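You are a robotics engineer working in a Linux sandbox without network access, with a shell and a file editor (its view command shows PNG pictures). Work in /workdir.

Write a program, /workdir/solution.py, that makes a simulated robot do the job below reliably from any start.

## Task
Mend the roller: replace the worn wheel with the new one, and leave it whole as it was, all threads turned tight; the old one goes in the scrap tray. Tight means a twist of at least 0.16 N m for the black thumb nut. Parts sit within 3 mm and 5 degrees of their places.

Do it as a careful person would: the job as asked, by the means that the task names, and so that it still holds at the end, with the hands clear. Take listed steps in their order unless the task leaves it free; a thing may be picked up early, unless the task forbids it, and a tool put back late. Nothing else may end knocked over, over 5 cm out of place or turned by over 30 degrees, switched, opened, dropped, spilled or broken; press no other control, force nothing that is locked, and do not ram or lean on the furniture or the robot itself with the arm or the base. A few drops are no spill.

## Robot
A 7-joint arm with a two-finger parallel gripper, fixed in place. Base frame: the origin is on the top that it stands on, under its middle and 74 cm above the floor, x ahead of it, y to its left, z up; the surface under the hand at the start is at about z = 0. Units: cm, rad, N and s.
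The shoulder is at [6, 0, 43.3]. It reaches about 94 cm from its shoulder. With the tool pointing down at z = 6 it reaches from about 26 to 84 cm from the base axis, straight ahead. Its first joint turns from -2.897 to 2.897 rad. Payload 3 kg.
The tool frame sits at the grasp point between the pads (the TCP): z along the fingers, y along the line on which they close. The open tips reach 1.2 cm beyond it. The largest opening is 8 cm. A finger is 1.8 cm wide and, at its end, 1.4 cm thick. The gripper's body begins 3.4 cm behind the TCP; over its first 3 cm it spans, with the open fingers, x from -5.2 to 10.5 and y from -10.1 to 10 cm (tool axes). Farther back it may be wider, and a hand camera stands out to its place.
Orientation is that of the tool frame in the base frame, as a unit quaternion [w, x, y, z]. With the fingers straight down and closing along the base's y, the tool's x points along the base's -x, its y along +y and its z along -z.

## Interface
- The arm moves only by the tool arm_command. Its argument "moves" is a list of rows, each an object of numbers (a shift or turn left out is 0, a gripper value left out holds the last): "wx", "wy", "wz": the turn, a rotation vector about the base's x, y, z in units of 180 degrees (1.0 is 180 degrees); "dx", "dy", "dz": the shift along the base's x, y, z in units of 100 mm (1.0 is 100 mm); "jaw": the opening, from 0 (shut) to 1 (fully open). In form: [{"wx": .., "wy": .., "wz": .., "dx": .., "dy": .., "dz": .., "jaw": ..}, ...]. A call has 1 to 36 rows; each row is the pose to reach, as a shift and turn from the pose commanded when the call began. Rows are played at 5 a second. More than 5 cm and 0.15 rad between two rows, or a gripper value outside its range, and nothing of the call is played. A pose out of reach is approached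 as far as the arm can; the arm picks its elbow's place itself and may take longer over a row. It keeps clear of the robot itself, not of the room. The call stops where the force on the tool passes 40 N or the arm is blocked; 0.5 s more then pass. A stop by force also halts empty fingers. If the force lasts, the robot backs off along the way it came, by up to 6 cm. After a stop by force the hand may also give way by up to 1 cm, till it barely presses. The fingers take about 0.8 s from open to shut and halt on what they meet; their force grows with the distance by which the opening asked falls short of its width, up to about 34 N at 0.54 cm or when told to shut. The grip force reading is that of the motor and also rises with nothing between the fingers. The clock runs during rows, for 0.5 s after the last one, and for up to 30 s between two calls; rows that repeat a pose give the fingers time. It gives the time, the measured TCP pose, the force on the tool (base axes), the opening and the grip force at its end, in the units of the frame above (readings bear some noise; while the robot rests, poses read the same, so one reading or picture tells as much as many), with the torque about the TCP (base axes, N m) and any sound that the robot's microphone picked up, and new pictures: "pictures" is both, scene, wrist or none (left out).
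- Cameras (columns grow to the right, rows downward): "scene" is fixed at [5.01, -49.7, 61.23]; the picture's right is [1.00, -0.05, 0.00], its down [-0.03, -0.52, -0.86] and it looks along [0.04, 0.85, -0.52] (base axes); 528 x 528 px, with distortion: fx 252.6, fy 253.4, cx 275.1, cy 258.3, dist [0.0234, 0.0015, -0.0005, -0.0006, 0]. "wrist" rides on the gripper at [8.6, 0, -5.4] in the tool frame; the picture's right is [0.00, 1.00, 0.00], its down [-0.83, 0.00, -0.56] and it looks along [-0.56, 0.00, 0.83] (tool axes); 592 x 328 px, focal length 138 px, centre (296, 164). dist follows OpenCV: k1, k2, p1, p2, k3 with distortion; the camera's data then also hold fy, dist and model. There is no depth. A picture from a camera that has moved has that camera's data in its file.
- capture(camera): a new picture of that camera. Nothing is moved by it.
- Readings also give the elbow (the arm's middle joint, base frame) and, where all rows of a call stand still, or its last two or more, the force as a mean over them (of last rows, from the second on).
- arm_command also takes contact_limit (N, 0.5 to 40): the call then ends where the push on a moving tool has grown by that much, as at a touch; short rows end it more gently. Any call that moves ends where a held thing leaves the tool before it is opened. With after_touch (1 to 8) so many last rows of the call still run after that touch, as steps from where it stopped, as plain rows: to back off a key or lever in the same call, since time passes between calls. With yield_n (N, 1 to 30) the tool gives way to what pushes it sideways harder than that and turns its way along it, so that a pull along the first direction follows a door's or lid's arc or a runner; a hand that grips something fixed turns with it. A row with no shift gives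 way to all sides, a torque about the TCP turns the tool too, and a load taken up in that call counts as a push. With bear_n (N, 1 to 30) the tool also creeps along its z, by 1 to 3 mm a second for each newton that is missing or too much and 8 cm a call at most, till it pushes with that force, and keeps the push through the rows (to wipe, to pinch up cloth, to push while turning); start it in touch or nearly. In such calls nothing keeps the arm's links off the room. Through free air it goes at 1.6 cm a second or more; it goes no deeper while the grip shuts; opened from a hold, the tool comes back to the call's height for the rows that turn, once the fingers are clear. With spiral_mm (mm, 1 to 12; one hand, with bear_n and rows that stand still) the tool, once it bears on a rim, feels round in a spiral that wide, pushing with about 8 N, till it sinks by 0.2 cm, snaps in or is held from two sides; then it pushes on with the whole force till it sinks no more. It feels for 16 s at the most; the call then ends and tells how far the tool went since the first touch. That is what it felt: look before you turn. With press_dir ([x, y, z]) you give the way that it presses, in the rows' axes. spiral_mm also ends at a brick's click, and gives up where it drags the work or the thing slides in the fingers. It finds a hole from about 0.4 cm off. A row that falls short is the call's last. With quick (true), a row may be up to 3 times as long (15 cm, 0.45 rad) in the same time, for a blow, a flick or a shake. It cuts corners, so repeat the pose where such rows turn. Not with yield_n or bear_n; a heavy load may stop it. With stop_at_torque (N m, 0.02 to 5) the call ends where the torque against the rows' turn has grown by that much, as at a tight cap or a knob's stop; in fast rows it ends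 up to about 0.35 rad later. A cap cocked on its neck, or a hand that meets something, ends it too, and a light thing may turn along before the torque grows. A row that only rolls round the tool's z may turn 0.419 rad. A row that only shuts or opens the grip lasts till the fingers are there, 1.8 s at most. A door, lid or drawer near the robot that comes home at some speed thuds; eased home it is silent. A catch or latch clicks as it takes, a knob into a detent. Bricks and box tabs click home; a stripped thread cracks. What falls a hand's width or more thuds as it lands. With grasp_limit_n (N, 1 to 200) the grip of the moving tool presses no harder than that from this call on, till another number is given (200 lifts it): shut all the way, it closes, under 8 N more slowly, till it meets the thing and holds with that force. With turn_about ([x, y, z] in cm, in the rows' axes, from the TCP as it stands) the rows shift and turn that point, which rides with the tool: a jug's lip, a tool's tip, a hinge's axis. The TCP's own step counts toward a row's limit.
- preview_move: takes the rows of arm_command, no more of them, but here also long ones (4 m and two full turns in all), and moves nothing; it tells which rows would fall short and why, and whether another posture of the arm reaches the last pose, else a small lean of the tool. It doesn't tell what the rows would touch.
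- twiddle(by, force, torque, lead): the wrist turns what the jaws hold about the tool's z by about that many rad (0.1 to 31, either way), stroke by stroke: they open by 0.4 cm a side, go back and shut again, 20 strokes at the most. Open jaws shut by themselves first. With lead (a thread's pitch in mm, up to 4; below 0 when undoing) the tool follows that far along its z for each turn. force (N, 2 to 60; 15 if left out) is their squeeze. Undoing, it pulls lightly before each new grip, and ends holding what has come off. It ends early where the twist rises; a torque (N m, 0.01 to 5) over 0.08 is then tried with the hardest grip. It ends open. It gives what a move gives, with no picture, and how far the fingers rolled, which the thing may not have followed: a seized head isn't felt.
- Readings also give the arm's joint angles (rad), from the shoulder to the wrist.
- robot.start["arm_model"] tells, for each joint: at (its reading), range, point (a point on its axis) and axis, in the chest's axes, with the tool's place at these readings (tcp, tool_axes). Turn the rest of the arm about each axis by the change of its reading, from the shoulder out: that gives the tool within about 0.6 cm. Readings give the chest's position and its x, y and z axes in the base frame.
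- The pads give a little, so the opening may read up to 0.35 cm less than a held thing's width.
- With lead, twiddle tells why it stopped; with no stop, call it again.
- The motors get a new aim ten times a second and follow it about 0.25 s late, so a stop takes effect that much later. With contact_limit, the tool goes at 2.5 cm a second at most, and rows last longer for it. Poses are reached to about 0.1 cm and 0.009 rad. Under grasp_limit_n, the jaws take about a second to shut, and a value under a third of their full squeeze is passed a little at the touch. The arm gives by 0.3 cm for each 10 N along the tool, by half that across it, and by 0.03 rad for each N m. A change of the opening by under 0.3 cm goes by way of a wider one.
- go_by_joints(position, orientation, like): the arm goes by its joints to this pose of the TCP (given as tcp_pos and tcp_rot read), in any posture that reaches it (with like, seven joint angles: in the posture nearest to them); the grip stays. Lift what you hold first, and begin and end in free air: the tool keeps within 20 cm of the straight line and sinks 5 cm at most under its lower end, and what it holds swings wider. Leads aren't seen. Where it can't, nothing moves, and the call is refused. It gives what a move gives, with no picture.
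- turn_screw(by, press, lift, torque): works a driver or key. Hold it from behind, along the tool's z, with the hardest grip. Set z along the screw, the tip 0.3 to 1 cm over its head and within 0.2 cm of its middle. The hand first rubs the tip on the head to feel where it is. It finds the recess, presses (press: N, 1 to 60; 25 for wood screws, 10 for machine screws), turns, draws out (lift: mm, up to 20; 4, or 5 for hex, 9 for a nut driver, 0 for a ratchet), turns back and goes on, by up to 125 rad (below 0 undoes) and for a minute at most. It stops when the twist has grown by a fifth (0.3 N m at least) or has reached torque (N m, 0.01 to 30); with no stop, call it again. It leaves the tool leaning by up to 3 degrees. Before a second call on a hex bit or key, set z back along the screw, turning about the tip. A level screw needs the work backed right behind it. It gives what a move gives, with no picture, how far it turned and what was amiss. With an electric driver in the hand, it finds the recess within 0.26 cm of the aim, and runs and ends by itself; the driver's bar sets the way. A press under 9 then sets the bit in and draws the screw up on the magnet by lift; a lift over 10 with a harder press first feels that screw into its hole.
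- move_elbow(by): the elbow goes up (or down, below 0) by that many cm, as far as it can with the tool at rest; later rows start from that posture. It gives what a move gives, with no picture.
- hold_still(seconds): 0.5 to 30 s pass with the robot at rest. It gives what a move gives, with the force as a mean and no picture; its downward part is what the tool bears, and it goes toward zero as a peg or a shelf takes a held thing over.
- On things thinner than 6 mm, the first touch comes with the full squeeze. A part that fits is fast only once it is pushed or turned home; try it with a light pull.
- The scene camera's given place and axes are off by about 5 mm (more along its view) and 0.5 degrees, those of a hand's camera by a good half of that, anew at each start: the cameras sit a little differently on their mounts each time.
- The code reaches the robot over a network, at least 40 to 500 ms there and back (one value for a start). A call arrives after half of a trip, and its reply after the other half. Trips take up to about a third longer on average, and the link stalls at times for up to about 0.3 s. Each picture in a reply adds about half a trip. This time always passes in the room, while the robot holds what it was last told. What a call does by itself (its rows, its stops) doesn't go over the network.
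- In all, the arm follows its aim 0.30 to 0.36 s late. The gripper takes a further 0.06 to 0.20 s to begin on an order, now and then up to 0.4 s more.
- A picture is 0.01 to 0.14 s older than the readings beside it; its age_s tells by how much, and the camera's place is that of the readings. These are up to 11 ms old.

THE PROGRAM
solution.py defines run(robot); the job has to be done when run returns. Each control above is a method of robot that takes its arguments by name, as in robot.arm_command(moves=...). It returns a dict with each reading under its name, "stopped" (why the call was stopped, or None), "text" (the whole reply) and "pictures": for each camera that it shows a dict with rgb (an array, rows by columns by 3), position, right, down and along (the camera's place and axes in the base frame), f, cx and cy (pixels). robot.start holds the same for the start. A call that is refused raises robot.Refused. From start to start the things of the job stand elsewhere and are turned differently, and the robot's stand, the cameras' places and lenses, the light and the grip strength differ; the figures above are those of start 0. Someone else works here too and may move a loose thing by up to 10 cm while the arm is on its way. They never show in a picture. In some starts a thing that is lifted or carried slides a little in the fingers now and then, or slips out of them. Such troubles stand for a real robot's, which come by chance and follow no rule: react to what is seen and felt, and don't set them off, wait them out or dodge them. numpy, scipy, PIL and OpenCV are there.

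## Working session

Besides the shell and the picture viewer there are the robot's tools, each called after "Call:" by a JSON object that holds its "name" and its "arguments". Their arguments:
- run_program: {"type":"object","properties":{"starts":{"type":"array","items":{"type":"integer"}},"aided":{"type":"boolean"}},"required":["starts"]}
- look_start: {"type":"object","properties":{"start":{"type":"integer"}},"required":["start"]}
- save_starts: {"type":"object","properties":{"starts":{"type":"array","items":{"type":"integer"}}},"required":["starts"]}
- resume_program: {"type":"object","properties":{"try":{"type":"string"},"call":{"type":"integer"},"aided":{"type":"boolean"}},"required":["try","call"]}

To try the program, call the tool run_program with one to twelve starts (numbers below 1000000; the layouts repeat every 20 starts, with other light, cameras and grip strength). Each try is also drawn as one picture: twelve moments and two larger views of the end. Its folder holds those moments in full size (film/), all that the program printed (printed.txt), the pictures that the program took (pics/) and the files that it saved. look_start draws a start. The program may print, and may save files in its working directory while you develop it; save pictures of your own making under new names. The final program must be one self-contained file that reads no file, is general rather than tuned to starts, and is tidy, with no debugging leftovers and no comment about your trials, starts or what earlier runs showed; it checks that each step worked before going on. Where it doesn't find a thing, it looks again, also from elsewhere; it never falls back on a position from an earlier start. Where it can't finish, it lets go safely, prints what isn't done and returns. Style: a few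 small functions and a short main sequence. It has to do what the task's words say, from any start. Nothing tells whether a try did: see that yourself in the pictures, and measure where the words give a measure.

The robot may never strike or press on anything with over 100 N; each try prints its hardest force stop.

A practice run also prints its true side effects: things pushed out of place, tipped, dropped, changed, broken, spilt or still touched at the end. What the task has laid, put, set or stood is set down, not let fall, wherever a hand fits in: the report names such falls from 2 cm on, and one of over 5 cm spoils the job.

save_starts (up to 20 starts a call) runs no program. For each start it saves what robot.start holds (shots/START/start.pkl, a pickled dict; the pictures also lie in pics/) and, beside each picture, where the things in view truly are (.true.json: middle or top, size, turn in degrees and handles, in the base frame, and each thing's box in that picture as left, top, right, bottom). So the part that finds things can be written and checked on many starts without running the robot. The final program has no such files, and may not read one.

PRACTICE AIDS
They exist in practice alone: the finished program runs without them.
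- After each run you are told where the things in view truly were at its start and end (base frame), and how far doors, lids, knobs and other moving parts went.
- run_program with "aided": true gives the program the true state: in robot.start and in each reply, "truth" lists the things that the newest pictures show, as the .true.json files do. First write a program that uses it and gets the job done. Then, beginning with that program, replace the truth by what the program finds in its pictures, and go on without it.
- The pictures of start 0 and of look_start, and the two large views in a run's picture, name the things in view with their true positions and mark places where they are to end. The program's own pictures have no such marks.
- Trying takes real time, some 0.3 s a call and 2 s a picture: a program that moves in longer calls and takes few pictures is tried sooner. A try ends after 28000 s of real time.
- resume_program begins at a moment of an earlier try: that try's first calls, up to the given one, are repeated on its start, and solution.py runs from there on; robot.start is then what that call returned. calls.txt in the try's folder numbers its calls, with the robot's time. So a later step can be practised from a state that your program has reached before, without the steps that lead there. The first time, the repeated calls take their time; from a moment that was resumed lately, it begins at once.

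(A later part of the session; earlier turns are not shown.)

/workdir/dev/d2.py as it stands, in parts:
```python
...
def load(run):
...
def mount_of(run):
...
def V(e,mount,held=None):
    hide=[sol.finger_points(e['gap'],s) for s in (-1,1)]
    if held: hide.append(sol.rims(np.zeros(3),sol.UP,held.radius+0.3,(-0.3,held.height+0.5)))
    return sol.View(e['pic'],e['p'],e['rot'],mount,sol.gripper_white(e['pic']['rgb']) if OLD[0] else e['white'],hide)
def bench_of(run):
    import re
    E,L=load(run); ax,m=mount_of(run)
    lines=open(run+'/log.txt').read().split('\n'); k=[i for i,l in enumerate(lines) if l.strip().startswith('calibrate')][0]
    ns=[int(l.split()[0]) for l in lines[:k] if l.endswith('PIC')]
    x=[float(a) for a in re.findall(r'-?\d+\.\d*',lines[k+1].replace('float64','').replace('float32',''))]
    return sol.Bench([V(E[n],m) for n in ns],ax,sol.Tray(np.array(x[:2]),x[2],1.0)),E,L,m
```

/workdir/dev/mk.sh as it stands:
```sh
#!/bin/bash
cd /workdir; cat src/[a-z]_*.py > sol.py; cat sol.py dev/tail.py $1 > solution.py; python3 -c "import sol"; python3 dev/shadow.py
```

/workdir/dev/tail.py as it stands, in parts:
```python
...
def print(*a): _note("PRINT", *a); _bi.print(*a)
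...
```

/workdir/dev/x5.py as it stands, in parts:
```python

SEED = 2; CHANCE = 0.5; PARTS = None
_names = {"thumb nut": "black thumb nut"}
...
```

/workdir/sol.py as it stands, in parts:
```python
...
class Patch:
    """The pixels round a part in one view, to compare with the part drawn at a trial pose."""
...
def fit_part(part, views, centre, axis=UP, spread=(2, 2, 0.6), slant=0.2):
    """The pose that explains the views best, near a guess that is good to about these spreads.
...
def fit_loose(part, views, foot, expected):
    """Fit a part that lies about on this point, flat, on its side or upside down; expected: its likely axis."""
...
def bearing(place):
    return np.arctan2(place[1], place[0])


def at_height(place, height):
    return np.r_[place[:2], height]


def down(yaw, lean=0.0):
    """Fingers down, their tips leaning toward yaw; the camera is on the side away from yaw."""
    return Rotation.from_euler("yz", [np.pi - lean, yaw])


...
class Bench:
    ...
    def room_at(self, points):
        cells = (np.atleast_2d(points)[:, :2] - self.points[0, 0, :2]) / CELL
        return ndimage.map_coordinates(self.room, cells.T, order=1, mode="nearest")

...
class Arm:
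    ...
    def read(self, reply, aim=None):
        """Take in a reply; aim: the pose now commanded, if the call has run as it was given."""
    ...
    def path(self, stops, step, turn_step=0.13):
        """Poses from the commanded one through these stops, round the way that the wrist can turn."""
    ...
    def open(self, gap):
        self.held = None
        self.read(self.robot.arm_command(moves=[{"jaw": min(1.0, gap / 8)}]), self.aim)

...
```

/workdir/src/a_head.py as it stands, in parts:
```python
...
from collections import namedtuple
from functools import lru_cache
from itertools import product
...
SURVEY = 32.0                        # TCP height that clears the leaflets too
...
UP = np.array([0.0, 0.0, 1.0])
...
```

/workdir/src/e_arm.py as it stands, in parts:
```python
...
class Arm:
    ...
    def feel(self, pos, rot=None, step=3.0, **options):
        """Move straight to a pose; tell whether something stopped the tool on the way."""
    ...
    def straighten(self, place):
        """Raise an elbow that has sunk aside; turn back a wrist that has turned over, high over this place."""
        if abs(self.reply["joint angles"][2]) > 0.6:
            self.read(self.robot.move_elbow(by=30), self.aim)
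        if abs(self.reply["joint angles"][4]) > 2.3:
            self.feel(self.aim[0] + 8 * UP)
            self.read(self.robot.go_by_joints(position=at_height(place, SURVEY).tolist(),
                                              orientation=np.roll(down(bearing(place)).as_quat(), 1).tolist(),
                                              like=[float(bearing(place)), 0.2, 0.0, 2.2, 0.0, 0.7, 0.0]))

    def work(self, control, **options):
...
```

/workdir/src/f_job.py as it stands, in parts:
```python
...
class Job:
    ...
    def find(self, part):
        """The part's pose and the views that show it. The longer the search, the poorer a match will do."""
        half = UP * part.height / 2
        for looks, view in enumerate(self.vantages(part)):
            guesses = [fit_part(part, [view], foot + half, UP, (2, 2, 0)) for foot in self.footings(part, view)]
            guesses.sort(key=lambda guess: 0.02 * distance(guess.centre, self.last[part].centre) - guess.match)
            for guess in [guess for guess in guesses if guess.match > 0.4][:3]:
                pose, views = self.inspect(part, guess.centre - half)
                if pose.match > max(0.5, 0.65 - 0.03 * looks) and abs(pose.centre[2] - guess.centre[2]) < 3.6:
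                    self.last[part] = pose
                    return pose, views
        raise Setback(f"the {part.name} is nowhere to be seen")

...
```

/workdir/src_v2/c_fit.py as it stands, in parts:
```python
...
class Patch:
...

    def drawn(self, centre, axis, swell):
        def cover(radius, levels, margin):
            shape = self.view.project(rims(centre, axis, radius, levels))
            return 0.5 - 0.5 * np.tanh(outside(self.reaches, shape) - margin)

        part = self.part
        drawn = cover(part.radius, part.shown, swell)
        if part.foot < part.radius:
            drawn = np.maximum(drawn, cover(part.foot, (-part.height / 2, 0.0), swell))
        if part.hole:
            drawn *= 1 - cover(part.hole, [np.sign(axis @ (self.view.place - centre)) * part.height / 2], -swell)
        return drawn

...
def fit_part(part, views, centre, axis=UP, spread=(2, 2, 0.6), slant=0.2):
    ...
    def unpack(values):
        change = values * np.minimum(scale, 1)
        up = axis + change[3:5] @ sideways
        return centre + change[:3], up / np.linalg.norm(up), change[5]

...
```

Call:
{"name": "run_program", "arguments": {"starts": [0,2,3,7,11,12,15,19], "aided": true}}

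```text
start 0: the program ran to its end; ended at 996 s after 321 calls; force stops 0; side effects: none; picture: runs/026_start0/film.png
truly, at the start (base frame, cm): new wheel middle [48.2, 23.3, 1.9], turned 1.0 degrees; brass collar middle [53.6, 21.3, 10.2], turned -135.0 degrees; black thumb nut middle [53.6, 21.3, 11.6], turned -135.0 degrees; worn wheel middle [53.6, 21.3, 8.3], turned -135.0 degrees; scrap tray top [46.5, 7.2, 0.4], turned -135.0 degrees; scrap tray middle [46.5, 7.2, 1.5], turned -135.0 degrees; roller parts board middle [62.8, 31.9, 1.0], turned -135.0 degrees; roller leaflet middle [72.3, 5.7, 13.3], turned -136.0 degrees; brass terminal block middle [26.0, 7.2, 0.5], turned -132.0 degrees; bypass diode middle [31.0, -1.9, 1.5], turned -135.0 degrees; brass terminal block middle [22.5, 3.7, 0.5], turned -137.0 degrees; bypass diode middle [27.8, -5.2, 1.5], turned 45.0 degrees
truly, at the end (base frame, cm): new wheel middle [53.6, 21.3, 8.3], turned 12.0 degrees; brass collar middle [53.6, 21.3, 10.2], turned 36.0 degrees; black thumb nut middle [53.6, 21.3, 11.6], turned 41.0 degrees; worn wheel middle [46.6, 7.3, 1.7], turned 50.0 degrees; scrap tray top [46.6, 7.2, 0.4], turned -135.0 degrees; scrap tray middle [46.6, 7.2, 1.5], turned -135.0 degrees; bypass diode middle [31.0, -1.9, 1.5], turned -135.0 degrees; roller leaflet middle [72.3, 5.7, 13.3], turned -136.0 degrees; brass terminal block middle [26.0, 7.2, 0.5], turned -132.0 degrees; bypass diode middle [27.8, -5.2, 1.5], turned 45.0 degrees; white breather vent middle [31.5, -8.9, 1.5], turned -135.0 degrees; diode board middle [29.6, -6.9, 0.6], turned -135.0 degrees; brass terminal block middle [22.5, 3.7, 0.5], turned -137.0 degrees; bypass diode middle [24.5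, -8.4, 1.5], turned -135.0 degrees; brass terminal block middle [19.0, 0.1, 0.5], turned -135.0 degrees; roller parts board middle [62.8, 31.9, 1.0], turned -135.0 degrees
Setback: gremlin.
Setback: gremlin.
Setback: gremlin.
Done: the new wheel is on, the nut is tight and the worn wheel is in the scrap tray.

start 2: the program ran to its end; ended at 1362 s after 542 calls; force stops 0; side effects: lift worn was dropped, not set down; picture: runs/026_start2/film.png
truly, at the start (base frame, cm): new wheel middle [70.7, 36.3, 2.1], turned 7.0 degrees; brass collar middle [64.2, 24.9, 10.2], turned -135.0 degrees; black thumb nut middle [64.2, 24.9, 11.6], turned -135.0 degrees; worn wheel middle [64.2, 24.9, 8.3], turned -135.0 degrees; scrap tray top [57.1, 10.7, 0.4], turned -135.0 degrees
truly, at the end (base frame, cm): new wheel middle [70.7, 36.3, 2.1], turned 7.0 degrees; brass collar middle [46.9, 34.5, 0.6], turned -44.0 degrees; black thumb nut middle [51.8, 39.3, 0.7], turned -119.0 degrees; worn wheel middle [31.5, 18.0, 2.5], turned 82.0 degrees; scrap tray top [57.4, 10.0, 0.4], turned -137.0 degrees
Setback: gremlin.
Setback: gremlin.
Setback: gremlin.
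Setback: the fingers missed the worn wheel.
Setback: the worn wheel is no longer where it lay.
Setback: the fingers missed the worn wheel.
Setback: the fingers missed the worn wheel.
Setback: the fingers missed the worn wheel.
Setback: the fingers missed the worn wheel.
Setback: the fingers missed the worn wheel.
Stopped, as the fingers missed the worn wheel. Not done: put the worn wheel in the scrap tray; fit the new wheel; fit the collar; screw the thumb nut on tight.

start 3: the program ran to its end; ended at 1241 s after 396 calls; force stops 0; side effects: none; picture: runs/026_start3/film.png
truly, at the start (base frame, cm): new wheel middle [67.6, 44.2, 2.1], turned -46.0 degrees; brass collar middle [53.6, 28.4, 10.2], turned -135.0 degrees; black thumb nut middle [53.6, 28.4, 11.6], turned -135.0 degrees; worn wheel middle [53.6, 28.4, 8.3], turned -135.0 degrees; scrap tray top [46.5, 14.3, 0.4], turned -135.0 degrees; scrap tray middle [46.5, 14.3, 1.5], turned -135.0 degrees; bypass diode middle [31.0, 5.2, 1.5], turned -135.0 degrees; roller leaflet middle [74.5, 13.7, 13.3], turned -134.0 degrees; brass terminal block middle [26.0, 14.3, 0.5], turned -132.0 degrees; bypass diode middle [27.8, 1.9, 1.5], turned 45.0 degrees; white breather vent middle [31.5, -1.8, 1.5], turned -135.0 degrees; diode board middle [29.6, 0.1, 0.6], turned -135.0 degrees; roller parts board middle [65.2, 41.1, 1.0], turned -106.0 degrees
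truly, at the end (base frame, cm): new wheel middle [53.6, 28.4, 8.3], turned -157.0 degrees; brass collar middle [53.6, 28.5, 10.2], turned -135.0 degrees; black thumb nut middle [53.6, 28.4, 11.6], turned -147.0 degrees; worn wheel middle [45.9, 14.5, 1.7], turned 50.0 degrees; scrap tray top [45.7, 14.5, 0.4], turned -133.0 degrees; scrap tray middle [45.7, 14.5, 1.5], turned -133.0 degrees; bypass diode middle [31.0, 5.2, 1.5], turned -135.0 degrees; roller leaflet middle [74.6, 13.5, 13.3], turned -134.0 degrees; brass terminal block middle [26.0, 14.3, 0.5], turned -132.0 degrees; white breather vent middle [31.5, -1.8, 1.5], turned -135.0 degrees; diode board middle [29.6, 0.1, 0.6], turned -135.0 degrees
Setback: gremlin.
Setback: the fingers met something beside the thumb nut.
Setback: it found no way there; nothing moved.
Setback: gremlin.
Setback: gremlin.
Done: the new wheel is on, the nut is tight and the worn wheel is in the scrap tray.

start 7: the program ran to its end; ended at 1411 s after 467 calls; force stops 0; side effects: none; picture: runs/026_start7/film.png
truly, at the start (base frame, cm): new wheel middle [74.0, 20.9, 1.9], turned -36.0 degrees; brass collar middle [67.7, 21.3, 10.2], turned -135.0 degrees; black thumb nut middle [67.7, 21.3, 11.6], turned -135.0 degrees; worn wheel middle [67.7, 21.3, 8.3], turned -135.0 degrees; scrap tray top [60.7, 7.2, 0.4], turned -135.0 degrees; brass terminal block middle [40.2, 7.2, 0.5], turned -132.0 degrees
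truly, at the end (base frame, cm): new wheel middle [67.7, 21.3, 8.3], turned -125.0 degrees; brass collar middle [67.8, 21.3, 10.2], turned -135.0 degrees; black thumb nut middle [67.7, 21.3, 11.6], turned -55.0 degrees; worn wheel middle [60.9, 7.1, 1.7], turned 173.0 degrees; scrap tray top [60.7, 7.2, 0.4], turned -135.0 degrees; scrap tray middle [60.7, 7.2, 1.5], turned -135.0 degrees; roller leaflet middle [81.3, 1.2, 13.3], turned -135.0 degrees; bypass diode middle [45.2, -1.9, 1.5], turned -135.0 degrees; brass terminal block middle [40.2, 7.2, 0.5], turned -132.0 degrees; bypass diode middle [41.9, -5.2, 1.5], turned 45.0 degrees; white breather vent middle [45.7, -8.9, 1.5], turned -135.0 degrees; brass terminal block middle [36.6, 3.7, 0.5], turned -137.0 degrees; diode board middle [43.7, -6.9, 0.6], turned -135.0 degrees; roller parts board middle [76.9, 31.9, 1.0], turned -135.0 degrees
Setback: gremlin.
Setback: the thumb nut is no longer where it lay.
Setback: gremlin.
Setback: the brass collar left the fingers.
Setback: the fingers met something beside the brass collar.
Setback: gremlin.
Setback: gremlin.
Done: the new wheel is on, the nut is tight and the worn wheel is in the scrap tray.

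start 11: the program ran to its end; ended at 1064 s after 324 calls; force stops 0; side effects: none; picture: runs/026_start11/film.png
truly, at the start (base frame, cm): new wheel middle [63.0, -23.7, 2.1], turned 17.0 degrees; brass collar middle [53.0, -22.8, 10.2], turned 180.0 degrees; black thumb nut middle [53.0, -22.8, 11.6], turned 180.0 degrees; worn wheel middle [53.0, -22.8, 8.3], turned -180.0 degrees; scrap tray top [38.0, -27.8, 0.4], turned 180.0 degrees; junction box leaflet middle [-3.0, -48.7, 13.3], turned 180.0 degrees; white breather vent middle [16.0, -28.6, 1.5], turned -180.0 degrees; diode board middle [16.0, -25.8, 0.6], turned -180.0 degrees; roller leaflet middle [49.1, -47.1, 13.3], turned 180.0 degrees; bypass diode middle [20.6, -23.3, 1.5], turned -180.0 degrees; bypass diode middle [16.0, -23.3, 1.5], turned 0.0 degrees; bypass diode middle [11.4, -23.3, 1.5], turned -180.0 degrees; scrap tray middle [38.0, -27.8, 1.5], turned 180.0 degrees
truly, at the end (base frame, cm): new wheel middle [53.0, -22.8, 8.3], turned -45.0 degrees; brass collar middle [53.0, -22.8, 10.2], turned -97.0 degrees; black thumb nut middle [53.0, -22.8, 11.6], turned -25.0 degrees; worn wheel middle [38.0, -27.9, 1.7], turned 77.0 degrees; scrap tray top [38.0, -27.8, 0.4], turned -180.0 degrees; scrap tray middle [38.0, -27.8, 1.5], turned -180.0 degrees; roller leaflet middle [49.1, -47.1, 13.3], turned 180.0 degrees; bypass diode middle [20.6, -23.3, 1.5], turned -180.0 degrees; brass terminal block middle [23.5, -13.3, 0.5], turned -177.0 degrees; bypass diode middle [16.0, -23.3, 1.5], turned 0.0 degrees; white breather vent middle [16.0, -28.6, 1.5], turned -180.0 degrees; diode board middle [16.0, -25.8, 0.6], turned -180.0 degrees; brass terminal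 block middle [18.5, -13.3, 0.5], turned 178.0 degrees; bypass diode middle [11.4, -23.3, 1.5], turned -180.0 degrees; brass terminal block middle [13.5, -13.3, 0.5], turned 180.0 degrees; roller parts board middle [67.0, -23.4, 1.0], turned 164.0 degrees
Setback: gremlin.
Setback: the brass collar is no longer where it lay.
Setback: gremlin.
Setback: it found no way there; nothing moved.
Setback: it found no way there; nothing moved.
Setback: gremlin.
Done: the new wheel is on, the nut is tight and the worn wheel is in the scrap tray.

start 12: the program ran to its end; ended at 1303 s after 2322 calls; force stops 0; side effects: scrap tray was pushed out of place; picture: runs/026_start12/film.png
truly, at the start (base frame, cm): new wheel middle [20.8, 68.3, 2.1], turned -3.0 degrees; black thumb nut middle [32.8, 53.0, 11.6], turned -90.0 degrees; worn wheel middle [32.8, 53.0, 8.3], turned -90.0 degrees; scrap tray top [37.8, 38.0, 0.4], turned -90.0 degrees; scrap tray middle [37.8, 38.0, 1.5], turned -90.0 degrees; roller parts board middle [19.5, 66.5, 1.0], turned -59.0 degrees; brass terminal block middle [23.3, 23.5, 0.5], turned -87.0 degrees; brass terminal block middle [23.3, 18.5, 0.5], turned -92.0 degrees; bypass diode middle [33.3, 20.6, 1.5], turned -90.0 degrees; roller leaflet middle [56.2, 45.1, 13.3], turned -89.0 degrees; bypass diode middle [33.3, 16.0, 1.5], turned 90.0 degrees; brass terminal block middle [23.3, 13.5, 0.5], turned -90.0 degrees
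truly, at the end (base frame, cm): new wheel middle [32.8, 53.0, 8.3], turned 110.0 degrees; brass collar middle [4.9, 21.9, 1.0], turned -179.0 degrees; black thumb nut middle [16.4, 43.4, 0.7], turned 106.0 degrees; worn wheel middle [38.3, 32.4, 1.7], turned -29.0 degrees; scrap tray top [38.3, 32.1, 0.4], turned -61.0 degrees; brass terminal block middle [23.3, 23.5, 0.5], turned -87.0 degrees; brass terminal block middle [23.3, 18.5, 0.5], turned -92.0 degrees; brass terminal block middle [23.3, 13.5, 0.5], turned -90.0 degrees; bypass diode middle [33.3, 20.6, 1.5], turned -90.0 degrees; scrap tray middle [38.3, 32.1, 1.5], turned -61.0 degrees; bypass diode middle [33.3, 16.0, 1.5], turned 90.0 degrees
Setback: gremlin.
Setback: gremlin.
Setback: gremlin.
Setback: gremlin.
Setback: the place is out of reach.
Setback: the place is out of reach.
Setback: the place is out of reach.
Setback: the place is out of reach.
Setback: the place is out of reach.
Setback: the place is out of reach.
Setback: the place is out of reach.
Stopped, as the place is out of reach. Not done: fit the collar; screw the thumb nut on tight.

start 15: the program ran to its end; ended at 903 s after 299 calls; force stops 0; side effects: lift worn was dropped, not set down; picture: runs/026_start15/film.png
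truly, at the start (base frame, cm): new wheel middle [69.1, -22.7, 1.8], turned 38.0 degrees; brass collar middle [63.0, -27.8, 10.2], turned 180.0 degrees; black thumb nut middle [63.0, -27.8, 11.6], turned 180.0 degrees; worn wheel middle [63.0, -27.8, 8.3], turned -180.0 degrees; scrap tray top [48.0, -32.8, 0.4], turned 180.0 degrees; bypass diode middle [30.6, -28.3, 1.5], turned -180.0 degrees; scrap tray middle [48.0, -32.8, 1.5], turned 180.0 degrees; brass terminal block middle [33.5, -18.3, 0.5], turned -177.0 degrees; bypass diode middle [26.0, -28.3, 1.5], turned 0.0 degrees; brass terminal block middle [28.5, -18.3, 0.5], turned 178.0 degrees; white breather vent middle [26.0, -33.6, 1.5], turned -180.0 degrees; diode board middle [26.0, -30.8, 0.6], turned -180.0 degrees; bypass diode middle [21.4, -28.3, 1.5], turned -180.0 degrees; brass terminal block middle [23.5, -18.3, 0.5], turned 180.0 degrees
truly, at the end (base frame, cm): worn wheel middle [39.7, 3.2, 2.5], turned -66.0 degrees
Setback: gremlin.
Setback: the fingers missed the worn wheel.
Setback: the fingers missed the worn wheel.
Setback: the fingers missed the worn wheel.
Setback: the worn wheel is no longer where it lay.
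Setback: the fingers missed the worn wheel.
Setback: the fingers missed the worn wheel.
Setback: the fingers missed the worn wheel.
Stopped, as the fingers missed the worn wheel. Not done: put the worn wheel in the scrap tray; fit the new wheel; fit the collar; screw the thumb nut on tight.

start 19: the program ran to its end; ended at 1079 s after 376 calls; force stops 0; side effects: none; picture: runs/026_start19/film.png
truly, at the start (base frame, cm): new wheel middle [58.6, 30.8, 2.1], turned 53.0 degrees; brass collar middle [53.6, 28.4, 10.2], turned -135.0 degrees; black thumb nut middle [53.6, 28.4, 11.6], turned -135.0 degrees; worn wheel middle [53.6, 28.4, 8.3], turned -135.0 degrees; scrap tray top [46.5, 14.3, 0.4], turned -135.0 degrees; junction box leaflet middle [32.3, -29.5, 13.3], turned -135.0 degrees; roller leaflet middle [66.3, 6.7, 13.3], turned -135.0 degrees; white breather vent middle [31.5, -1.8, 1.5], turned -135.0 degrees; diode board middle [29.6, 0.1, 0.6], turned -135.0 degrees; bypass diode middle [31.0, 5.2, 1.5], turned -135.0 degrees; scrap tray middle [46.5, 14.3, 1.5], turned -135.0 degrees
truly, at the end (base frame, cm): new wheel middle [53.6, 28.4, 8.3], turned -14.0 degrees; brass collar middle [53.6, 28.4, 10.2], turned 112.0 degrees; black thumb nut middle [53.6, 28.4, 11.6], turned -77.0 degrees; worn wheel middle [46.5, 14.4, 1.7], turned 138.0 degrees; scrap tray top [46.5, 14.3, 0.4], turned -135.0 degrees; scrap tray middle [46.5, 14.3, 1.5], turned -135.0 degrees; roller leaflet middle [66.3, 6.7, 13.3], turned -135.0 degrees; bypass diode middle [31.0, 5.2, 1.5], turned -135.0 degrees; brass terminal block middle [26.0, 14.3, 0.5], turned -132.0 degrees; white breather vent middle [31.5, -1.8, 1.5], turned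 -135.0 degrees; diode board middle [29.6, 0.1, 0.6], turned -135.0 degrees; roller parts board middle [62.8, 39.0, 1.0], turned -135.0 degrees
Setback: gremlin.
Setback: gremlin.
Setback: the brass collar is no longer where it lay.
Setback: gremlin.
Setback: the new wheel left the fingers.
Done: the new wheel is on, the nut is tight and the worn wheel is in the scrap tray.
```

```bash
cd /workdir; cat > dev/ev2.sh <<'EOF'
#!/bin/bash
grep -E "HOOK|PRINT|^    loose|close_on [0-9]|set_down>open|part .* 3 |part [a-z ]* 3 " $1/log.txt | sed 's/fetch>pick_up>//; s/ axle.*//; s/PRINT Setback/SB/; s/the fingers //; s/F \[.*//' | cut -c1-130
EOF
chmod +x dev/ev2.sh; dev/ev2.sh runs/026_start15 | awk '/HOOK dropped worn/{f=1} f'; echo; dev/ev2.sh runs/026_start2 | awk '/HOOK dropped worn/{f=1} f' | head -24
```

```text
HOOK dropped worn wheel at [ 60.57 -27.33] lean -0.33 -> ([39.7, 3.2, 2.5], 90)
SB: gremlin.
    loose worn wheel 2 [ 53.66 -11.6    0.54] tilt 73 match 0.47
    loose worn wheel 2 [ 53.26 -11.15  -0.28] tilt 74 match 0.50
    loose worn wheel 2 [ 54.06 -11.29   0.97] tilt 83 match 0.00
    loose worn wheel 2 [ 53.71 -11.99   1.28] tilt 42 match 0.00
    loose worn wheel 2 [63.56 17.99  2.75] tilt 65 match 0.97
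    part worn wheel 3 [63.52 17.93  2.8 ] tilt 64 match 0.98
103 grip>close_on 1 436.4 [63.47, 17.02, 3.59] gap 0.01 
SB: missed the worn wheel.
    loose worn wheel 2 [ 73.69 -43.09   2.38] tilt 96 match 0.00
    loose worn wheel 2 [ 73.44 -42.6    3.05] tilt 109 match 0.40
    loose worn wheel 2 [ 73.34 -43.75   1.55] tilt 24 match 0.00
    loose worn wheel 2 [ 73.97 -43.19   1.88] tilt 0 match 0.00
    loose worn wheel 2 [66.52 17.21  3.26] tilt 82 match 1.00
    part worn wheel 3 [65.86 16.98  3.2 ] tilt 68 match 1.00
140 grip>close_on 1 537.7 [65.86, 16.08, 3.93] gap 0.0 
SB: missed the worn wheel.
    loose worn wheel 2 [63.66 18.25  2.68] tilt 121 match 1.00
    part worn wheel 3 [63.57 18.15  2.7 ] tilt 104 match 1.00
166 grip>close_on 1 589.2 [63.54, 17.62, 3.73] gap 0.02 
SB: missed the worn wheel.
    loose worn wheel 2 [ 74.14 -43.22   1.56] tilt 92 match 0.00
    loose worn wheel 2 [ 73.33 -42.6    2.88] tilt 109 match 0.00
    loose worn wheel 2 [ 74.5  -43.82   2.26] tilt 151 match 0.00
    loose worn wheel 2 [ 74.24 -43.44   1.53] tilt 8 match 0.00
    loose worn wheel 2 [63.44 17.71  2.15] tilt 99 match 0.99
    part worn wheel 3 [62.95 14.58  5.85] tilt 100 match 0.00
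SB: the worn wheel is no longer where it lay.
    loose worn wheel 2 [ 73.96 -43.08   2.  ] tilt 94 match 0.00
    loose worn wheel 2 [ 73.43 -42.65   2.95] tilt 109 match 0.40
    loose worn wheel 2 [ 73.33 -43.79   1.5 ] tilt 23 match 0.00
    loose worn wheel 2 [ 74.11 -43.19   1.63] tilt 8 match 0.00
    loose worn wheel 2 [62.62 18.93  2.37] tilt 94 match 1.00
    part worn wheel 3 [62.6  18.89  2.44] tilt 93 match 1.00
242 grip>close_on 1 774.8 [62.57, 18.74, 3.59] gap 0.01 
SB: missed the worn wheel.
    loose worn wheel 2 [61.5  17.4   2.47] tilt 93 match 0.98
    part worn wheel 3 [61.45 17.46  2.47] tilt 90 match 0.99
267 grip>close_on 1 834.7 [61.44, 16.58, 3.21] gap 0.0 
SB: missed the worn wheel.
    loose worn wheel 2 [67.81 18.4   2.56] tilt 90 match 0.98
    part worn wheel 3 [67.81 18.52  2.58] tilt 83 match 0.97
296 grip>close_on 1 897.7 [67.85, 18.06, 3.62] gap 0.01 
SB: missed the worn wheel.
PRINT Stopped, as missed the worn wheel. Not done: put the worn wheel in the scrap tray; fit the new wheel; fit the collar; screw 

HOOK dropped worn wheel at [59.65 23.54] lean 0.02 -> ([31.5, 18.0, 2.5], 90)
SB: gremlin.
    loose worn wheel 2 [63.59 23.6   2.5 ] tilt 13 match 0.00
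    loose worn wheel 2 [63.8  23.21  3.48] tilt 16 match 0.00
    loose worn wheel 2 [62.86 23.68  2.05] tilt 92 match 0.00
    loose worn wheel 2 [61.3  24.68  2.42] tilt 44 match 0.00
    loose worn wheel 2 [52.05 38.78  0.71] tilt 96 match 0.00
    loose worn wheel 2 [51.47 39.24  0.04] tilt 73 match 0.54
    loose worn wheel 2 [51.68 38.86 -0.43] tilt 92 match 0.53
    loose worn wheel 2 [52.11 39.23 -0.28] tilt 77 match 0.51
    loose worn wheel 2 [30.8  57.24  2.91] tilt 61 match 1.00
    part worn wheel 3 [30.82 57.15  2.96] tilt 62 match 0.99
266 grip>close_on 1 740.4 [31.43, 56.52, 3.76] gap 0.0 
SB: missed the worn wheel.
    loose worn wheel 2 [31.08 55.42  2.7 ] tilt 76 match 0.98
    part worn wheel 3 [32.96 53.15  5.94] tilt 97 match 0.00
SB: the worn wheel is no longer where it lay.
    loose worn wheel 2 [51.6  38.81  0.75] tilt 97 match 0.00
    loose worn wheel 2 [51.49 39.34 -0.28] tilt 77 match 0.55
    loose worn wheel 2 [51.78 39.02 -0.69] tilt 89 match 0.59
    loose worn wheel 2 [52.32 39.31 -0.64] tilt 76 match 0.55
    loose worn wheel 2 [61.64 27.39  2.87] tilt 69 match 0.00
    loose worn wheel 2 [61.71 28.08  2.23] tilt 72 match 0.00
    loose worn wheel 2 [63.23 28.45  2.79] tilt 48 match 0.00
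```

```bash
cd /workdir && dev/ev2.sh runs/026_start12 | head -60; python3 - <<'EOF'
import sys; sys.path.insert(0,'dev')
from d2 import *
for run in ('runs/026_start3','runs/026_start11'):
    L=pickle.load(open(run+'/log.pkl','rb')); print(run)
    J=[(n,rep,where,name) for n,(name,kw,rep,where) in enumerate(L) if 'joint angles' in rep and name not in ('capture','preview_move')]
    for k,(n,rep,where,name) in enumerate(J):
        if any(abs(x[1]['joint angles'][4])>2.0 for x in J[max(0,k-1):k+3]): print(n,where[-40:],name[:8],rep['tcp_pos'],np.array(rep['joint angles']))
EOF
```

```text
29 fetch>take_off>grip>close_on 1 243.0 [32.78, 52.96, 13.61] gap 2.77 
41 park>set_down>open 1 270.1 [16.4, 43.39, 1.51] gap 4.16 
48 fetch>take_off>grip>close_on 1 286.7 [32.82, 52.97, 11.08] gap 2.05 
HOOK dropped brass collar at [30.92 52.17] lean 0.16 -> ([31.0, 52.7, 10.2], 0)
SB: gremlin.
    loose brass collar 2 [31.05 52.63 10.26] tilt 0 match 0.65
    loose brass collar 2 [31.05 52.63 10.29] tilt 0 match 0.59
    loose brass collar 2 [31.05 52.66 10.31] tilt 0 match 0.60
    loose brass collar 2 [31.07 52.64 10.24] tilt 0 match 0.70
    part brass collar 3 [31.08 52.64 10.24] tilt 0 match 0.70
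77 grip>close_on 1 346.9 [31.2, 52.49, 11.23] gap 2.13 
87 park>set_down>open 1 368.0 [11.75, 38.64, 1.61] gap 3.43 
94 fetch>take_off>grip>close_on 1 385.6 [32.81, 52.92, 9.32] gap 5.03 
HOOK dropped worn wheel at [31.36 46.3 ] lean 0.26 -> ([32.6, 40.4, 1.3], 0)
SB: gremlin.
    loose worn wheel 2 [32.63 40.41  1.18] tilt 4 match 0.80
    part worn wheel 3 [32.59 40.44  1.27] tilt 2 match 0.79
116 grip>close_on 1 432.2 [32.52, 40.49, 2.31] gap 5.13 
128 scrap>set_down>open 1 457.2 [38.37, 32.36, 2.73] gap 6.41 
    loose new wheel 2 [20.8  68.4   2.13] tilt 174 match 0.88
    part new wheel 3 [20.83 68.4   2.14] tilt 179 match 0.89
146 grip>close_on 1 495.4 [20.74, 68.55, 3.29] gap 5.18 
HOOK dropped new wheel at [31.32 54.68] lean 0.11 -> ([24.0, 61.6, 2.5], 90)
SB: gremlin.
    loose new wheel 2 [24.   61.52  2.45] tilt 91 match 0.90
    part new wheel 3 [24.02 61.49  2.46] tilt 91 match 0.90
169 grip>close_on 1 545.2 [23.88, 62.06, 3.43] gap 5.2 
182 fetch>park>set_down>open 1 577.4 [20.77, 39.42, 2.29] gap 6.42 
    loose new wheel 2 [21.01 38.67  1.28] tilt 1 match 0.90
    part new wheel 3 [21.02 38.7   1.24] tilt 1 match 0.90
198 grip>close_on 1 611.9 [20.94, 38.88, 2.3] gap 5.16 
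    loose brass collar 2 [11.73 38.57  0.65] tilt 0 match 0.79
    part brass collar 3 [11.72 38.58  0.6 ] tilt 0 match 0.78
222 grip>close_on 1 668.7 [11.64, 38.62, 1.43] gap 2.14 
HOOK dropped brass collar at [12.85 37.82] lean -0.38 -> ([4.9, 21.9, 1.0], 90)
SB: gremlin.
    loose brass collar 2 [ 4.89 21.67  0.95] tilt 90 match 0.74
SB: the place is out of reach.
    loose brass collar 2 [ 4.88 21.67  0.96] tilt 90 match 0.71
SB: the place is out of reach.
    loose brass collar 2 [ 4.87 21.67  0.98] tilt 90 match 0.65
    loose brass collar 2 [ 4.86 21.67  0.94] tilt 90 match 0.65
    loose brass collar 2 [ 4.92 21.74  1.06] tilt 90 match 0.70
SB: the place is out of reach.
    loose brass collar 2 [ 4.92 21.72  1.09] tilt 90 match 0.72
SB: the place is out of reach.
    loose brass collar 2 [ 4.9  21.68  0.99] tilt 90 match 0.68
    loose brass collar 2 [ 4.87 21.68  0.96] tilt 90 match 0.67
    loose brass collar 2 [ 4.9  21.79  1.1 ] tilt 90 match 0.67
    loose brass collar 2 [ 4.93 21.68  0.97] tilt 90 match 0.72
SB: the place is out of reach.
    loose brass collar 2 [ 4.93 21.69  1.02] tilt 90 match 0.69
    loose brass collar 2 [ 4.92 21.74  1.05] tilt 90 match 0.69
    loose brass collar 2 [ 4.93 21.72  1.02] tilt 90 match 0.62
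    loose brass collar 2 [ 4.9  21.68  1.  ] tilt 90 match 0.62
SB: the place is out of reach.
    loose brass collar 2 [ 4.87 21.68  0.97] tilt 90 match 0.67
    loose brass collar 2 [ 4.88 21.72  0.97] tilt 90 match 0.68
    loose brass collar 2 [ 4.95 21.77  1.08] tilt 90 match 0.66
    loose brass collar 2 [ 4.93 21.71  1.06] tilt 90 match 0.66
runs/026_start3
108 fetch>pick_up>travel>travel arm_comm [20.53, 44.2, 17.02] [ 0.93  0.38  0.46  2.4   1.85 -0.04 -2.18]
109 fetch>pick_up>open arm_comm [20.54, 44.19, 17.03] [ 0.93  0.38  0.46  2.4   1.85 -0.04 -2.18]
110 fetch>pick_up arm_comm [20.6, 44.23, 5.69] [ 1.3   0.68  0.03  2.2   2.36  0.16 -2.68]
112 fetch>pick_up arm_comm [20.62, 44.2, 4.66] [ 1.31  0.71  0.01  2.18  2.37  0.18 -2.69]
113 fetch>pick_up arm_comm [20.65, 44.22, 1.7] [ 1.35  0.79 -0.03  2.13  2.41  0.22 -2.72]
114 fetch>pick_up>grip>close_on arm_comm [20.65, 44.22, 1.7] [ 1.35  0.79 -0.03  2.13  2.41  0.22 -2.72]
115 fetch>pick_up>rise arm_comm [20.66, 44.16, 4.7] [ 1.31  0.71  0.01  2.18  2.37  0.18 -2.69]
116 fetch>park>look_at>straighten arm_comm [20.58, 44.24, 12.72] [ 1.14  0.49  0.21  2.3   2.15  0.04 -2.49]
117 clear_hand>rise arm_comm [20.68, 44.23, 17.0] [ 0.93  0.38  0.46  2.4   1.84 -0.04 -2.17]
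runs/026_start11
200 fetch>pick_up>travel>travel arm_comm [35.95, -13.65, 17.0] [ 1.19  0.62 -1.01  2.77  1.98  0.13 -0.53]
201 fetch>pick_up>open arm_comm [35.94, -13.66, 17.0] [ 1.19  0.62 -1.02  2.77  1.98  0.13 -0.53]
202 fetch>pick_up arm_comm [35.87, -13.81, 6.02] [ 1.09  1.09 -0.77  2.59  2.36  0.4  -0.62]
204 fetch>pick_up arm_comm [36.03, -13.66, 4.8] [ 1.09  1.13 -0.75  2.56  2.39  0.41 -0.61]
205 fetch>pick_up arm_comm [35.99, -13.67, 1.86] [ 1.07  1.22 -0.7   2.5   2.45  0.43 -0.62]
206 fetch>pick_up>grip>close_on arm_comm [36.01, -13.64, 1.84] [ 1.07  1.22 -0.7   2.5   2.44  0.42 -0.61]
207 fetch>pick_up>rise arm_comm [36.06, -13.63, 4.75] [ 1.09  1.13 -0.74  2.56  2.38  0.4  -0.61]
208 fetch>park>look_at>straighten move_elb [36.08, -13.62, 4.76] [ 0.7   0.89 -0.61  2.46  2.75  0.18 -1.31]
209 fetch>park>look_at>straighten arm_comm [36.11, -13.74, 12.84] [ 0.83  0.64 -0.76  2.6   2.5   0.05 -1.15]
210 clear_hand>straighten move_elb [36.09, -13.72, 12.92] [ 0.76  0.61 -0.74  2.57  2.64  0.02 -1.35]
211 clear_hand>straighten arm_comm [35.94, -13.74, 20.7] [ 0.91  0.31 -0.92  2.65  2.42 -0.2  -1.25]
212 clear_hand>straighten move_elb [35.93, -13.71, 20.78] [ 0.92  0.26 -0.84  2.75  2.01 -0.21 -0.77]
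213 clear_hand>park>look_at>straighten move_elb [35.93, -13.72, 20.8] [ 0.8   0.21 -0.71  2.81  1.76 -0.25 -0.52]
214 clear_hand>park>look_at>travel>travel arm_comm [36.02, -13.66, 20.87] [-0.81  0.29  0.45  2.39  2.88 -0.5  -2.13]
215 clear_hand>park>look_at>travel>travel arm_comm [43.5, -6.29, 20.73] [-0.5   0.4   0.41  2.21  2.86 -0.57 -2.88]
216 clear_hand>park>look_at>travel>travel arm_comm [43.47, -6.37, 17.0] [-0.53  0.5   0.46  2.22  2.69 -0.51 -2.71]
230 clear_hand>park>hover>travel>travel arm_comm [38.17, -10.96, 17.03] [-0.71  0.42  0.5   2.37  2.67 -0.44  0.07]
231 clear_hand>park>hover>travel>travel arm_comm [37.99, -11.14, 16.98] [-0.74  0.42  0.52  2.37  2.64 -0.44  0.22]
232 clear_hand>park>hover>travel>travel arm_comm [38.08, -11.09, 17.04] [-0.66  0.11  0.18  2.95  2.66  0.87  0.02]
233 clear_hand>park>hover arm_comm [38.03, -11.12, 6.33] [-0.7   0.61  0.12  2.77  2.67  1.12 -0.21]
234 clear_hand>park>set_down arm_comm [38.05, -11.1, 2.9] [-0.7   0.75  0.09  2.7   2.66  1.18 -0.24]
235 clear_hand>park>set_down arm_comm [38.07, -11.08, 1.6] [-0.69  0.79  0.09  2.67  2.66  1.19 -0.25]
236 clear_hand>park>set_down>open arm_comm [38.02, -11.1, 1.64] [-0.69  0.8   0.09  2.67  2.66  1.2  -0.25]
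237 clear_hand>park>set_down>rise arm_comm [38.08, -11.24, 5.54] [-0.7   0.64  0.1   2.76  2.66  1.14 -0.21]
238 fetch>find>vantages>look_at>straighten arm_comm [38.01, -11.08, 13.59] [-0.69  0.28  0.16  2.91  2.67  0.96 -0.07]
239 fetch>find>vantages>look_at>straighten go_by_jo [43.38, -6.49, 32.04] [-0.42 -0.35  0.26  2.75  0.13  0.73 -0.12]
```

```bash
cd /workdir && cat > dev/t24.py <<'EOF'
import sys,re; sys.path.insert(0,'dev')
from d2 import *
PN={'thumb':sol.NUT,'brass':sol.COLLAR,'worn':sol.WORN,'new':sol.NEW}
SW=[]
m0=sol.Patch.match
def match(self,c,a,swell=0.0): SW.append(swell); return m0(self,c,a,swell)
sol.Patch.match=match
for run in sys.argv[1:]:
    E,L=load(run); ax,m=mount_of(run); o=[]
    lines=open(run+'/log.txt').read().split('\n')
    for k,l in enumerate(lines):
        w=l.split()
        if l.startswith('    loose') and float(w[-1])>0.45:
            part=PN[w[1]]; c=np.array([float(x) for x in re.findall(r'-?\d+\.\d*',l)[:3]])
            v2=[V(E[n],m) for n in [int(x.split()[0]) for x in lines[:k] if x.endswith('PIC')][-2:]]
            p=sol.fit_loose(part,v2,c*[1,1,0]+sol.UP*(min(sol.LEDGES,key=lambda z:abs(z+.6-c[2])) if c[2]>6 else 0),sol.UNKNOWN)
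            sol.fit_part(part,v2,p.centre,p.axis)
            o.append('%s %.0f m%.2f(%s) s%.1f'%(w[1][:2],np.degrees(np.arccos(p.axis[2].clip(-1,1))),p.match,w[-1],SW[-1]))
    print(run,' | '.join(o[:22]),flush=True)
EOF
OMP_NUM_THREADS=1 python3 dev/t24.py runs/026_start{0,3,15} & OMP_NUM_THREADS=1 python3 dev/t24.py runs/026_start{7,11,19}; wait; grep -h -B1 "left the tool" runs/0*/log.txt | cut -c1-130 | head -40
```

```text
runs/026_start0 wo 5 m0.79(0.79) s-0.1 | wo 1 m0.80(0.79) s-0.0 | ne 12 m0.82(0.81) s-0.2 | ne 1 m0.90(0.89) s-0.1 | br 0 m0.75(0.75) s-0.3 | br 0 m0.78(0.78) s-0.3 | th 0 m0.87(0.87) s-0.5 | th 0 m0.87(0.87) s-0.5
runs/026_start7 th 180 m0.76(0.76) s1.0 | th 90 m0.82(0.78) s-1.0 | th 180 m0.91(0.91) s-1.1 | th 180 m0.90(0.90) s-1.0 | br 90 m0.72(0.72) s-0.5 | br 0 m0.81(0.81) s-0.2 | br 0 m0.85(0.85) s-0.3 | ne 13 m0.78(0.78) s-0.3 | ne 1 m0.92(0.92) s-0.0 | br 0 m0.86(0.86) s-0.8 | br 90 m0.75(0.75) s-0.3 | br 0 m0.87(0.87) s-0.6 | th 180 m0.91(0.91) s-1.1 | th 180 m0.90(0.90) s-1.1 | th 0 m0.91(0.91) s-1.0
runs/026_start3 th 90 m0.55(0.55) s-1.7 | th 90 m0.68(0.68) s-2.4 | th 90 m0.62(0.62) s-2.0 | th 90 m0.57(0.57) s-0.6 | th 180 m0.89(0.89) s-1.2 | th 0 m0.90(0.90) s-0.8 | wo 13 m0.65(0.65) s-0.0 | wo 10 m0.78(0.78) s0.2 | wo 1 m0.84(0.84) s-0.1 | ne 172 m0.89(0.89) s-0.3 | ne 18 m0.88(0.88) s-0.4 | ne 2 m0.91(0.91) s-0.2 | br 0 m0.86(0.86) s-0.5 | th 0 m0.90(0.90) s-0.9
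runs/026_start11 th 90 m0.75(0.75) s-0.6 | th 0 m0.88(0.88) s-0.9 | ne 174 m0.89(0.89) s-0.2 | br 0 m0.85(0.85) s-0.6 | br 0 m0.86(0.86) s-0.6 | br 90 m0.81(0.81) s-0.5 | br 0 m0.86(0.86) s-0.5 | th 0 m0.90(0.90) s-0.8 | th 0 m0.89(0.89) s-0.7
runs/026_start19 th 180 m0.89(0.89) s-1.3 | th 90 m0.85(0.85) s-1.1 | th 0 m0.90(0.90) s-1.3 | br 90 m0.76(0.75) s-0.6 | br 0 m0.84(0.84) s-0.7 | br 0 m0.80(0.80) s-0.7 | ne 166 m0.75(0.75) s-0.2 | ne 1 m0.92(0.92) s-0.2 | ne 2 m0.93(0.93) s-0.2 | br 0 m0.84(0.84) s-0.7 | th 0 m0.90(0.90) s-1.2
runs/026_start15 wo 73 m0.48(0.47) s-3.2 | wo 72 m0.52(0.50) s-3.0 | wo 79 m0.99(0.97) s4.3 | wo 107 m1.00(1.00) s6.0 | wo 84 m1.00(1.00) s5.2 | wo 92 m0.99(0.99) s5.9 | wo 84 m1.00(1.00) s5.5 | wo 107 m1.00(0.98) s5.5 | wo 87 m0.99(0.98) s4.8
grip brass collar 379.1 at [17.8, 52.9, 0.6] tilt 0 inhand [0.07 0.04 0.8 ] gap 2.1 
lifted brass collar 382.0 at [20.0, 52.5, 0.6] tilt 0 inhand [-0.16 -2.18  3.87] gap 0.0 stopped in row 5: the held thing left the
--
lifted worn wheel 282.8 at [53.7, 28.4, 14.6] tilt 0 inhand [-0.05 -0.02  0.91] gap 5.18 
## travel 285.9 [46.95, 15.22, 16.95] err [-0.01  0.01 -0.05] [ 0.002 -0.006 -0.188] F [-1.13, -1.49, 1.07] T [0.0, -0.02, 0.02] g
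carried worn wheel 285.9 at [50.9, 21.9, 1.9] tilt 14 inhand [-5.91  4.94 15.08] gap 1.59 stopped in row 8: the held thing left th
--
47 persist><lambda>>fetch>take_off 10 287.2 [32.75, 53.02, 14.61] gap 2.09 F [1.2, -0.2, 0.2]  
48 persist><lambda>>park>travel>rise 3 289.4 [32.84, 52.85, 17.05] gap 0.0 F [0.0, 0.1, 1.4]  stopped in row 3: the held thing lef
--
109 persist><lambda>>fetch>pick_up>rise 6 391.1 [59.94, 31.4, 6.2] gap 5.11 F [0.5, 0.4, -0.6]  
110 persist><lambda>>fetch>park>travel>rise 6 393.4 [62.74, 33.05, 17.19] gap 1.5 F [0.6, 0.9, -0.1]  stopped in row 6: the held t
--
122 persist><lambda>>fetch>pick_up>rise 6 457.3 [49.28, 32.95, 4.45] gap 2.09 F [0.6, -0.3, -0.1]  
123 persist><lambda>>mount>slide_on>travel>rise 7 459.7 [49.28, 32.97, 16.95] gap 0.02 F [-0.4, 0.8, -0.3]  stopped in row 7: the 
--
65 fetch>take_off>grip>close_on 1 320.3 [32.92, 53.14, 11.07] gap 2.07 F [0.9, 0.6, -0.1]  
66 fetch>take_off 10 322.7 [32.86, 53.05, 14.23] gap 0.0 F [0.4, -1.1, -0.6]  stopped in row 9: the held thing left the tool; the 
--
130 fetch>pick_up>grip>close_on 1 472.2 [41.27, 38.87, 1.48] gap 2.08 F [0.1, -0.2, 0.6]  
131 fetch>pick_up>rise 6 474.6 [41.19, 38.75, 4.43] gap 0.0 F [0.4, 0.0, -0.3]  stopped in row 6: the held thing left the tool; th
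--
47 fetch>take_off>grip>close_on 1 290.1 [64.33, 24.88, 10.95] gap 2.12 F [-2.5, 1.7, 0.3]  
48 fetch>take_off 10 293.3 [64.36, 24.73, 14.59] gap 0.0 F [0.0, 0.2, 0.7]  stopped in row 10: the held thing left the tool; the c
--
287 fetch>pick_up>rise 6 730.6 [65.18, 50.41, 5.23] gap 4.93 F [0.4, 0.0, -0.4]  
288 fetch>park>look_at>travel>travel 6 732.8 [65.41, 50.59, 17.03] gap 1.32 F [0.0, 0.4, 0.0]  stopped in row 6: the held thing le
--
176 fetch>pick_up>rise 6 589.8 [61.68, 26.55, 4.68] gap 2.33 F [0.7, 0.7, -0.5]  
177 fetch>park>look_at>travel>travel 7 591.9 [61.74, 26.61, 16.41] gap 0.02 F [0.2, 0.5, 0.8]  stopped in row 7: the held thing le
```

```bash
cd /workdir && cat > dev/sub.py <<'EOF'
def sub(p, pairs):
    s=open(p).read()
    for a,b in pairs:
        assert s.count(a)==1,(p,a,s.count(a))
        s=s.replace(a,b)
    open(p,'w').write(s)
EOF
python3 - <<'EOF'
import sys; sys.path.insert(0,'dev')
from sub import sub
sub('src/c_fit.py',[("up / np.linalg.norm(up), change[5]","up / np.linalg.norm(up), 1.4 * np.tanh(change[5])"),
('''    def drawn(self, centre, axis, swell):
''','''    def drawn(self, centre, axis, swell):
        """How much the part covers each pixel; swell: the px by which blur moves its edge outward."""
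'''),])
sub('src/a_head.py',[("from functools","from contextlib import suppress\nfrom functools")])
sub('src/e_arm.py',[('''            self.feel(self.aim[0] + 8 * UP)
            self.read(self.robot.go_by_joints(position=at_height(place, SURVEY).tolist(),
                                              orientation=np.roll(down(bearing(place)).as_quat(), 1).tolist(),
                                              like=[float(bearing(place)), 0.2, 0.0, 2.2, 0.0, 0.7, 0.0]))
''','''            self.feel(at_height(self.aim[0], 24))
            with suppress(self.robot.Refused):
                self.read(self.robot.go_by_joints(position=at_height(place, SURVEY).tolist(),
                                                  orientation=np.roll(down(bearing(place)).as_quat(), 1).tolist(),
                                                  like=[float(bearing(place)), 0.2, 0.0, 2.2, 0.0, 0.7, 0.0]))
''')])
sub('src/f_job.py',[('''                if pose.match > max(0.5, 0.65 - 0.03 * looks) and abs(pose.centre[2] - guess.centre[2]) < 3.6:
''','''                borne = self.bench.room_at(pose.centre) > 0 and abs(pose.centre[2] - guess.centre[2]) < 3.6
                if borne and pose.match > max(0.5, 0.65 - 0.03 * looks):
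''')])
EOF
dev/mk.sh; python3 - <<'EOF'
import sys; sys.path.insert(0,'/workdir/dev')
from d2 import *
for run,ps in (('runs/026_start15',[(63.56,17.99),(66.5,17.2),(61.5,17.4),(39.7,3.2)]),('runs/026_start2',[(30.8,57.2),(31.08,55.4),(31.5,18)]),('runs/021_start7',[(71.7,8.7)])):
    b,E,L,m=bench_of('/workdir/'+run); print(b.room_at(np.array(ps)))
EOF
OMP_NUM_THREADS=1 python3 dev/t24.py runs/026_start{3,15} & OMP_NUM_THREADS=1 python3 dev/t24.py runs/026_start{7,19}; wait
```

```text
[-2.76 -1.97 -2.17 12.03]
[-3.43 -2.15 25.09]
[2.47]
runs/026_start3 th 90 m0.58(0.55) s-1.3 | th 90 m0.64(0.68) s-1.4 | th 90 m0.65(0.62) s-1.4 | th 90 m0.58(0.57) s-1.3 | th 180 m0.89(0.89) s-1.2 | th 0 m0.90(0.90) s-0.8 | wo 13 m0.65(0.65) s-0.0 | wo 169 m0.78(0.78) s0.3 | wo 1 m0.84(0.84) s-0.1 | ne 172 m0.89(0.89) s-0.3 | ne 18 m0.88(0.88) s-0.5 | ne 2 m0.91(0.91) s-0.2 | br 0 m0.86(0.86) s-0.5 | th 0 m0.90(0.90) s-0.9
runs/026_start7 th 180 m0.76(0.76) s1.0 | th 90 m0.82(0.78) s-0.9 | th 180 m0.91(0.91) s-1.1 | th 180 m0.90(0.90) s-0.9 | br 90 m0.72(0.72) s-0.5 | br 0 m0.81(0.81) s-0.2 | br 0 m0.85(0.85) s-0.3 | ne 13 m0.78(0.78) s-0.3 | ne 1 m0.92(0.92) s-0.0 | br 0 m0.86(0.86) s-0.8 | br 90 m0.75(0.75) s-0.3 | br 0 m0.87(0.87) s-0.6 | th 180 m0.91(0.91) s-1.1 | th 180 m0.90(0.90) s-1.1 | th 0 m0.91(0.91) s-1.0
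runs/026_start19 th 180 m0.89(0.89) s-1.3 | th 90 m0.84(0.85) s-1.1 | th 0 m0.90(0.90) s-1.3 | br 90 m0.76(0.75) s-0.6 | br 0 m0.84(0.84) s-0.7 | br 0 m0.80(0.80) s-0.7 | ne 166 m0.75(0.75) s-0.2 | ne 1 m0.92(0.92) s-0.2 | ne 2 m0.93(0.93) s-0.2 | br 0 m0.84(0.84) s-0.7 | th 0 m0.90(0.90) s-1.2
runs/026_start15 wo 97 m0.51(0.47) s-1.4 | wo 86 m0.53(0.50) s-1.4 | wo 100 m0.67(0.97) s1.4 | wo 108 m0.66(1.00) s1.4 | wo 106 m0.71(1.00) s1.4 | wo 105 m0.76(0.99) s1.4 | wo 105 m0.63(1.00) s1.4 | wo 106 m0.00(0.98) s1.4 | wo 98 m0.73(0.98) s1.4
```

```bash
cd /workdir && sed -i 's/max(0.5, 0.65 - 0.03 \* looks)/max(0.55, 0.65 - 0.02 * looks)/' src/f_job.py && sed -i 's/SEED = 2/SEED = 3/' dev/x5.py && dev/mk.sh dev/x5.py
```

```text
(no output)
```

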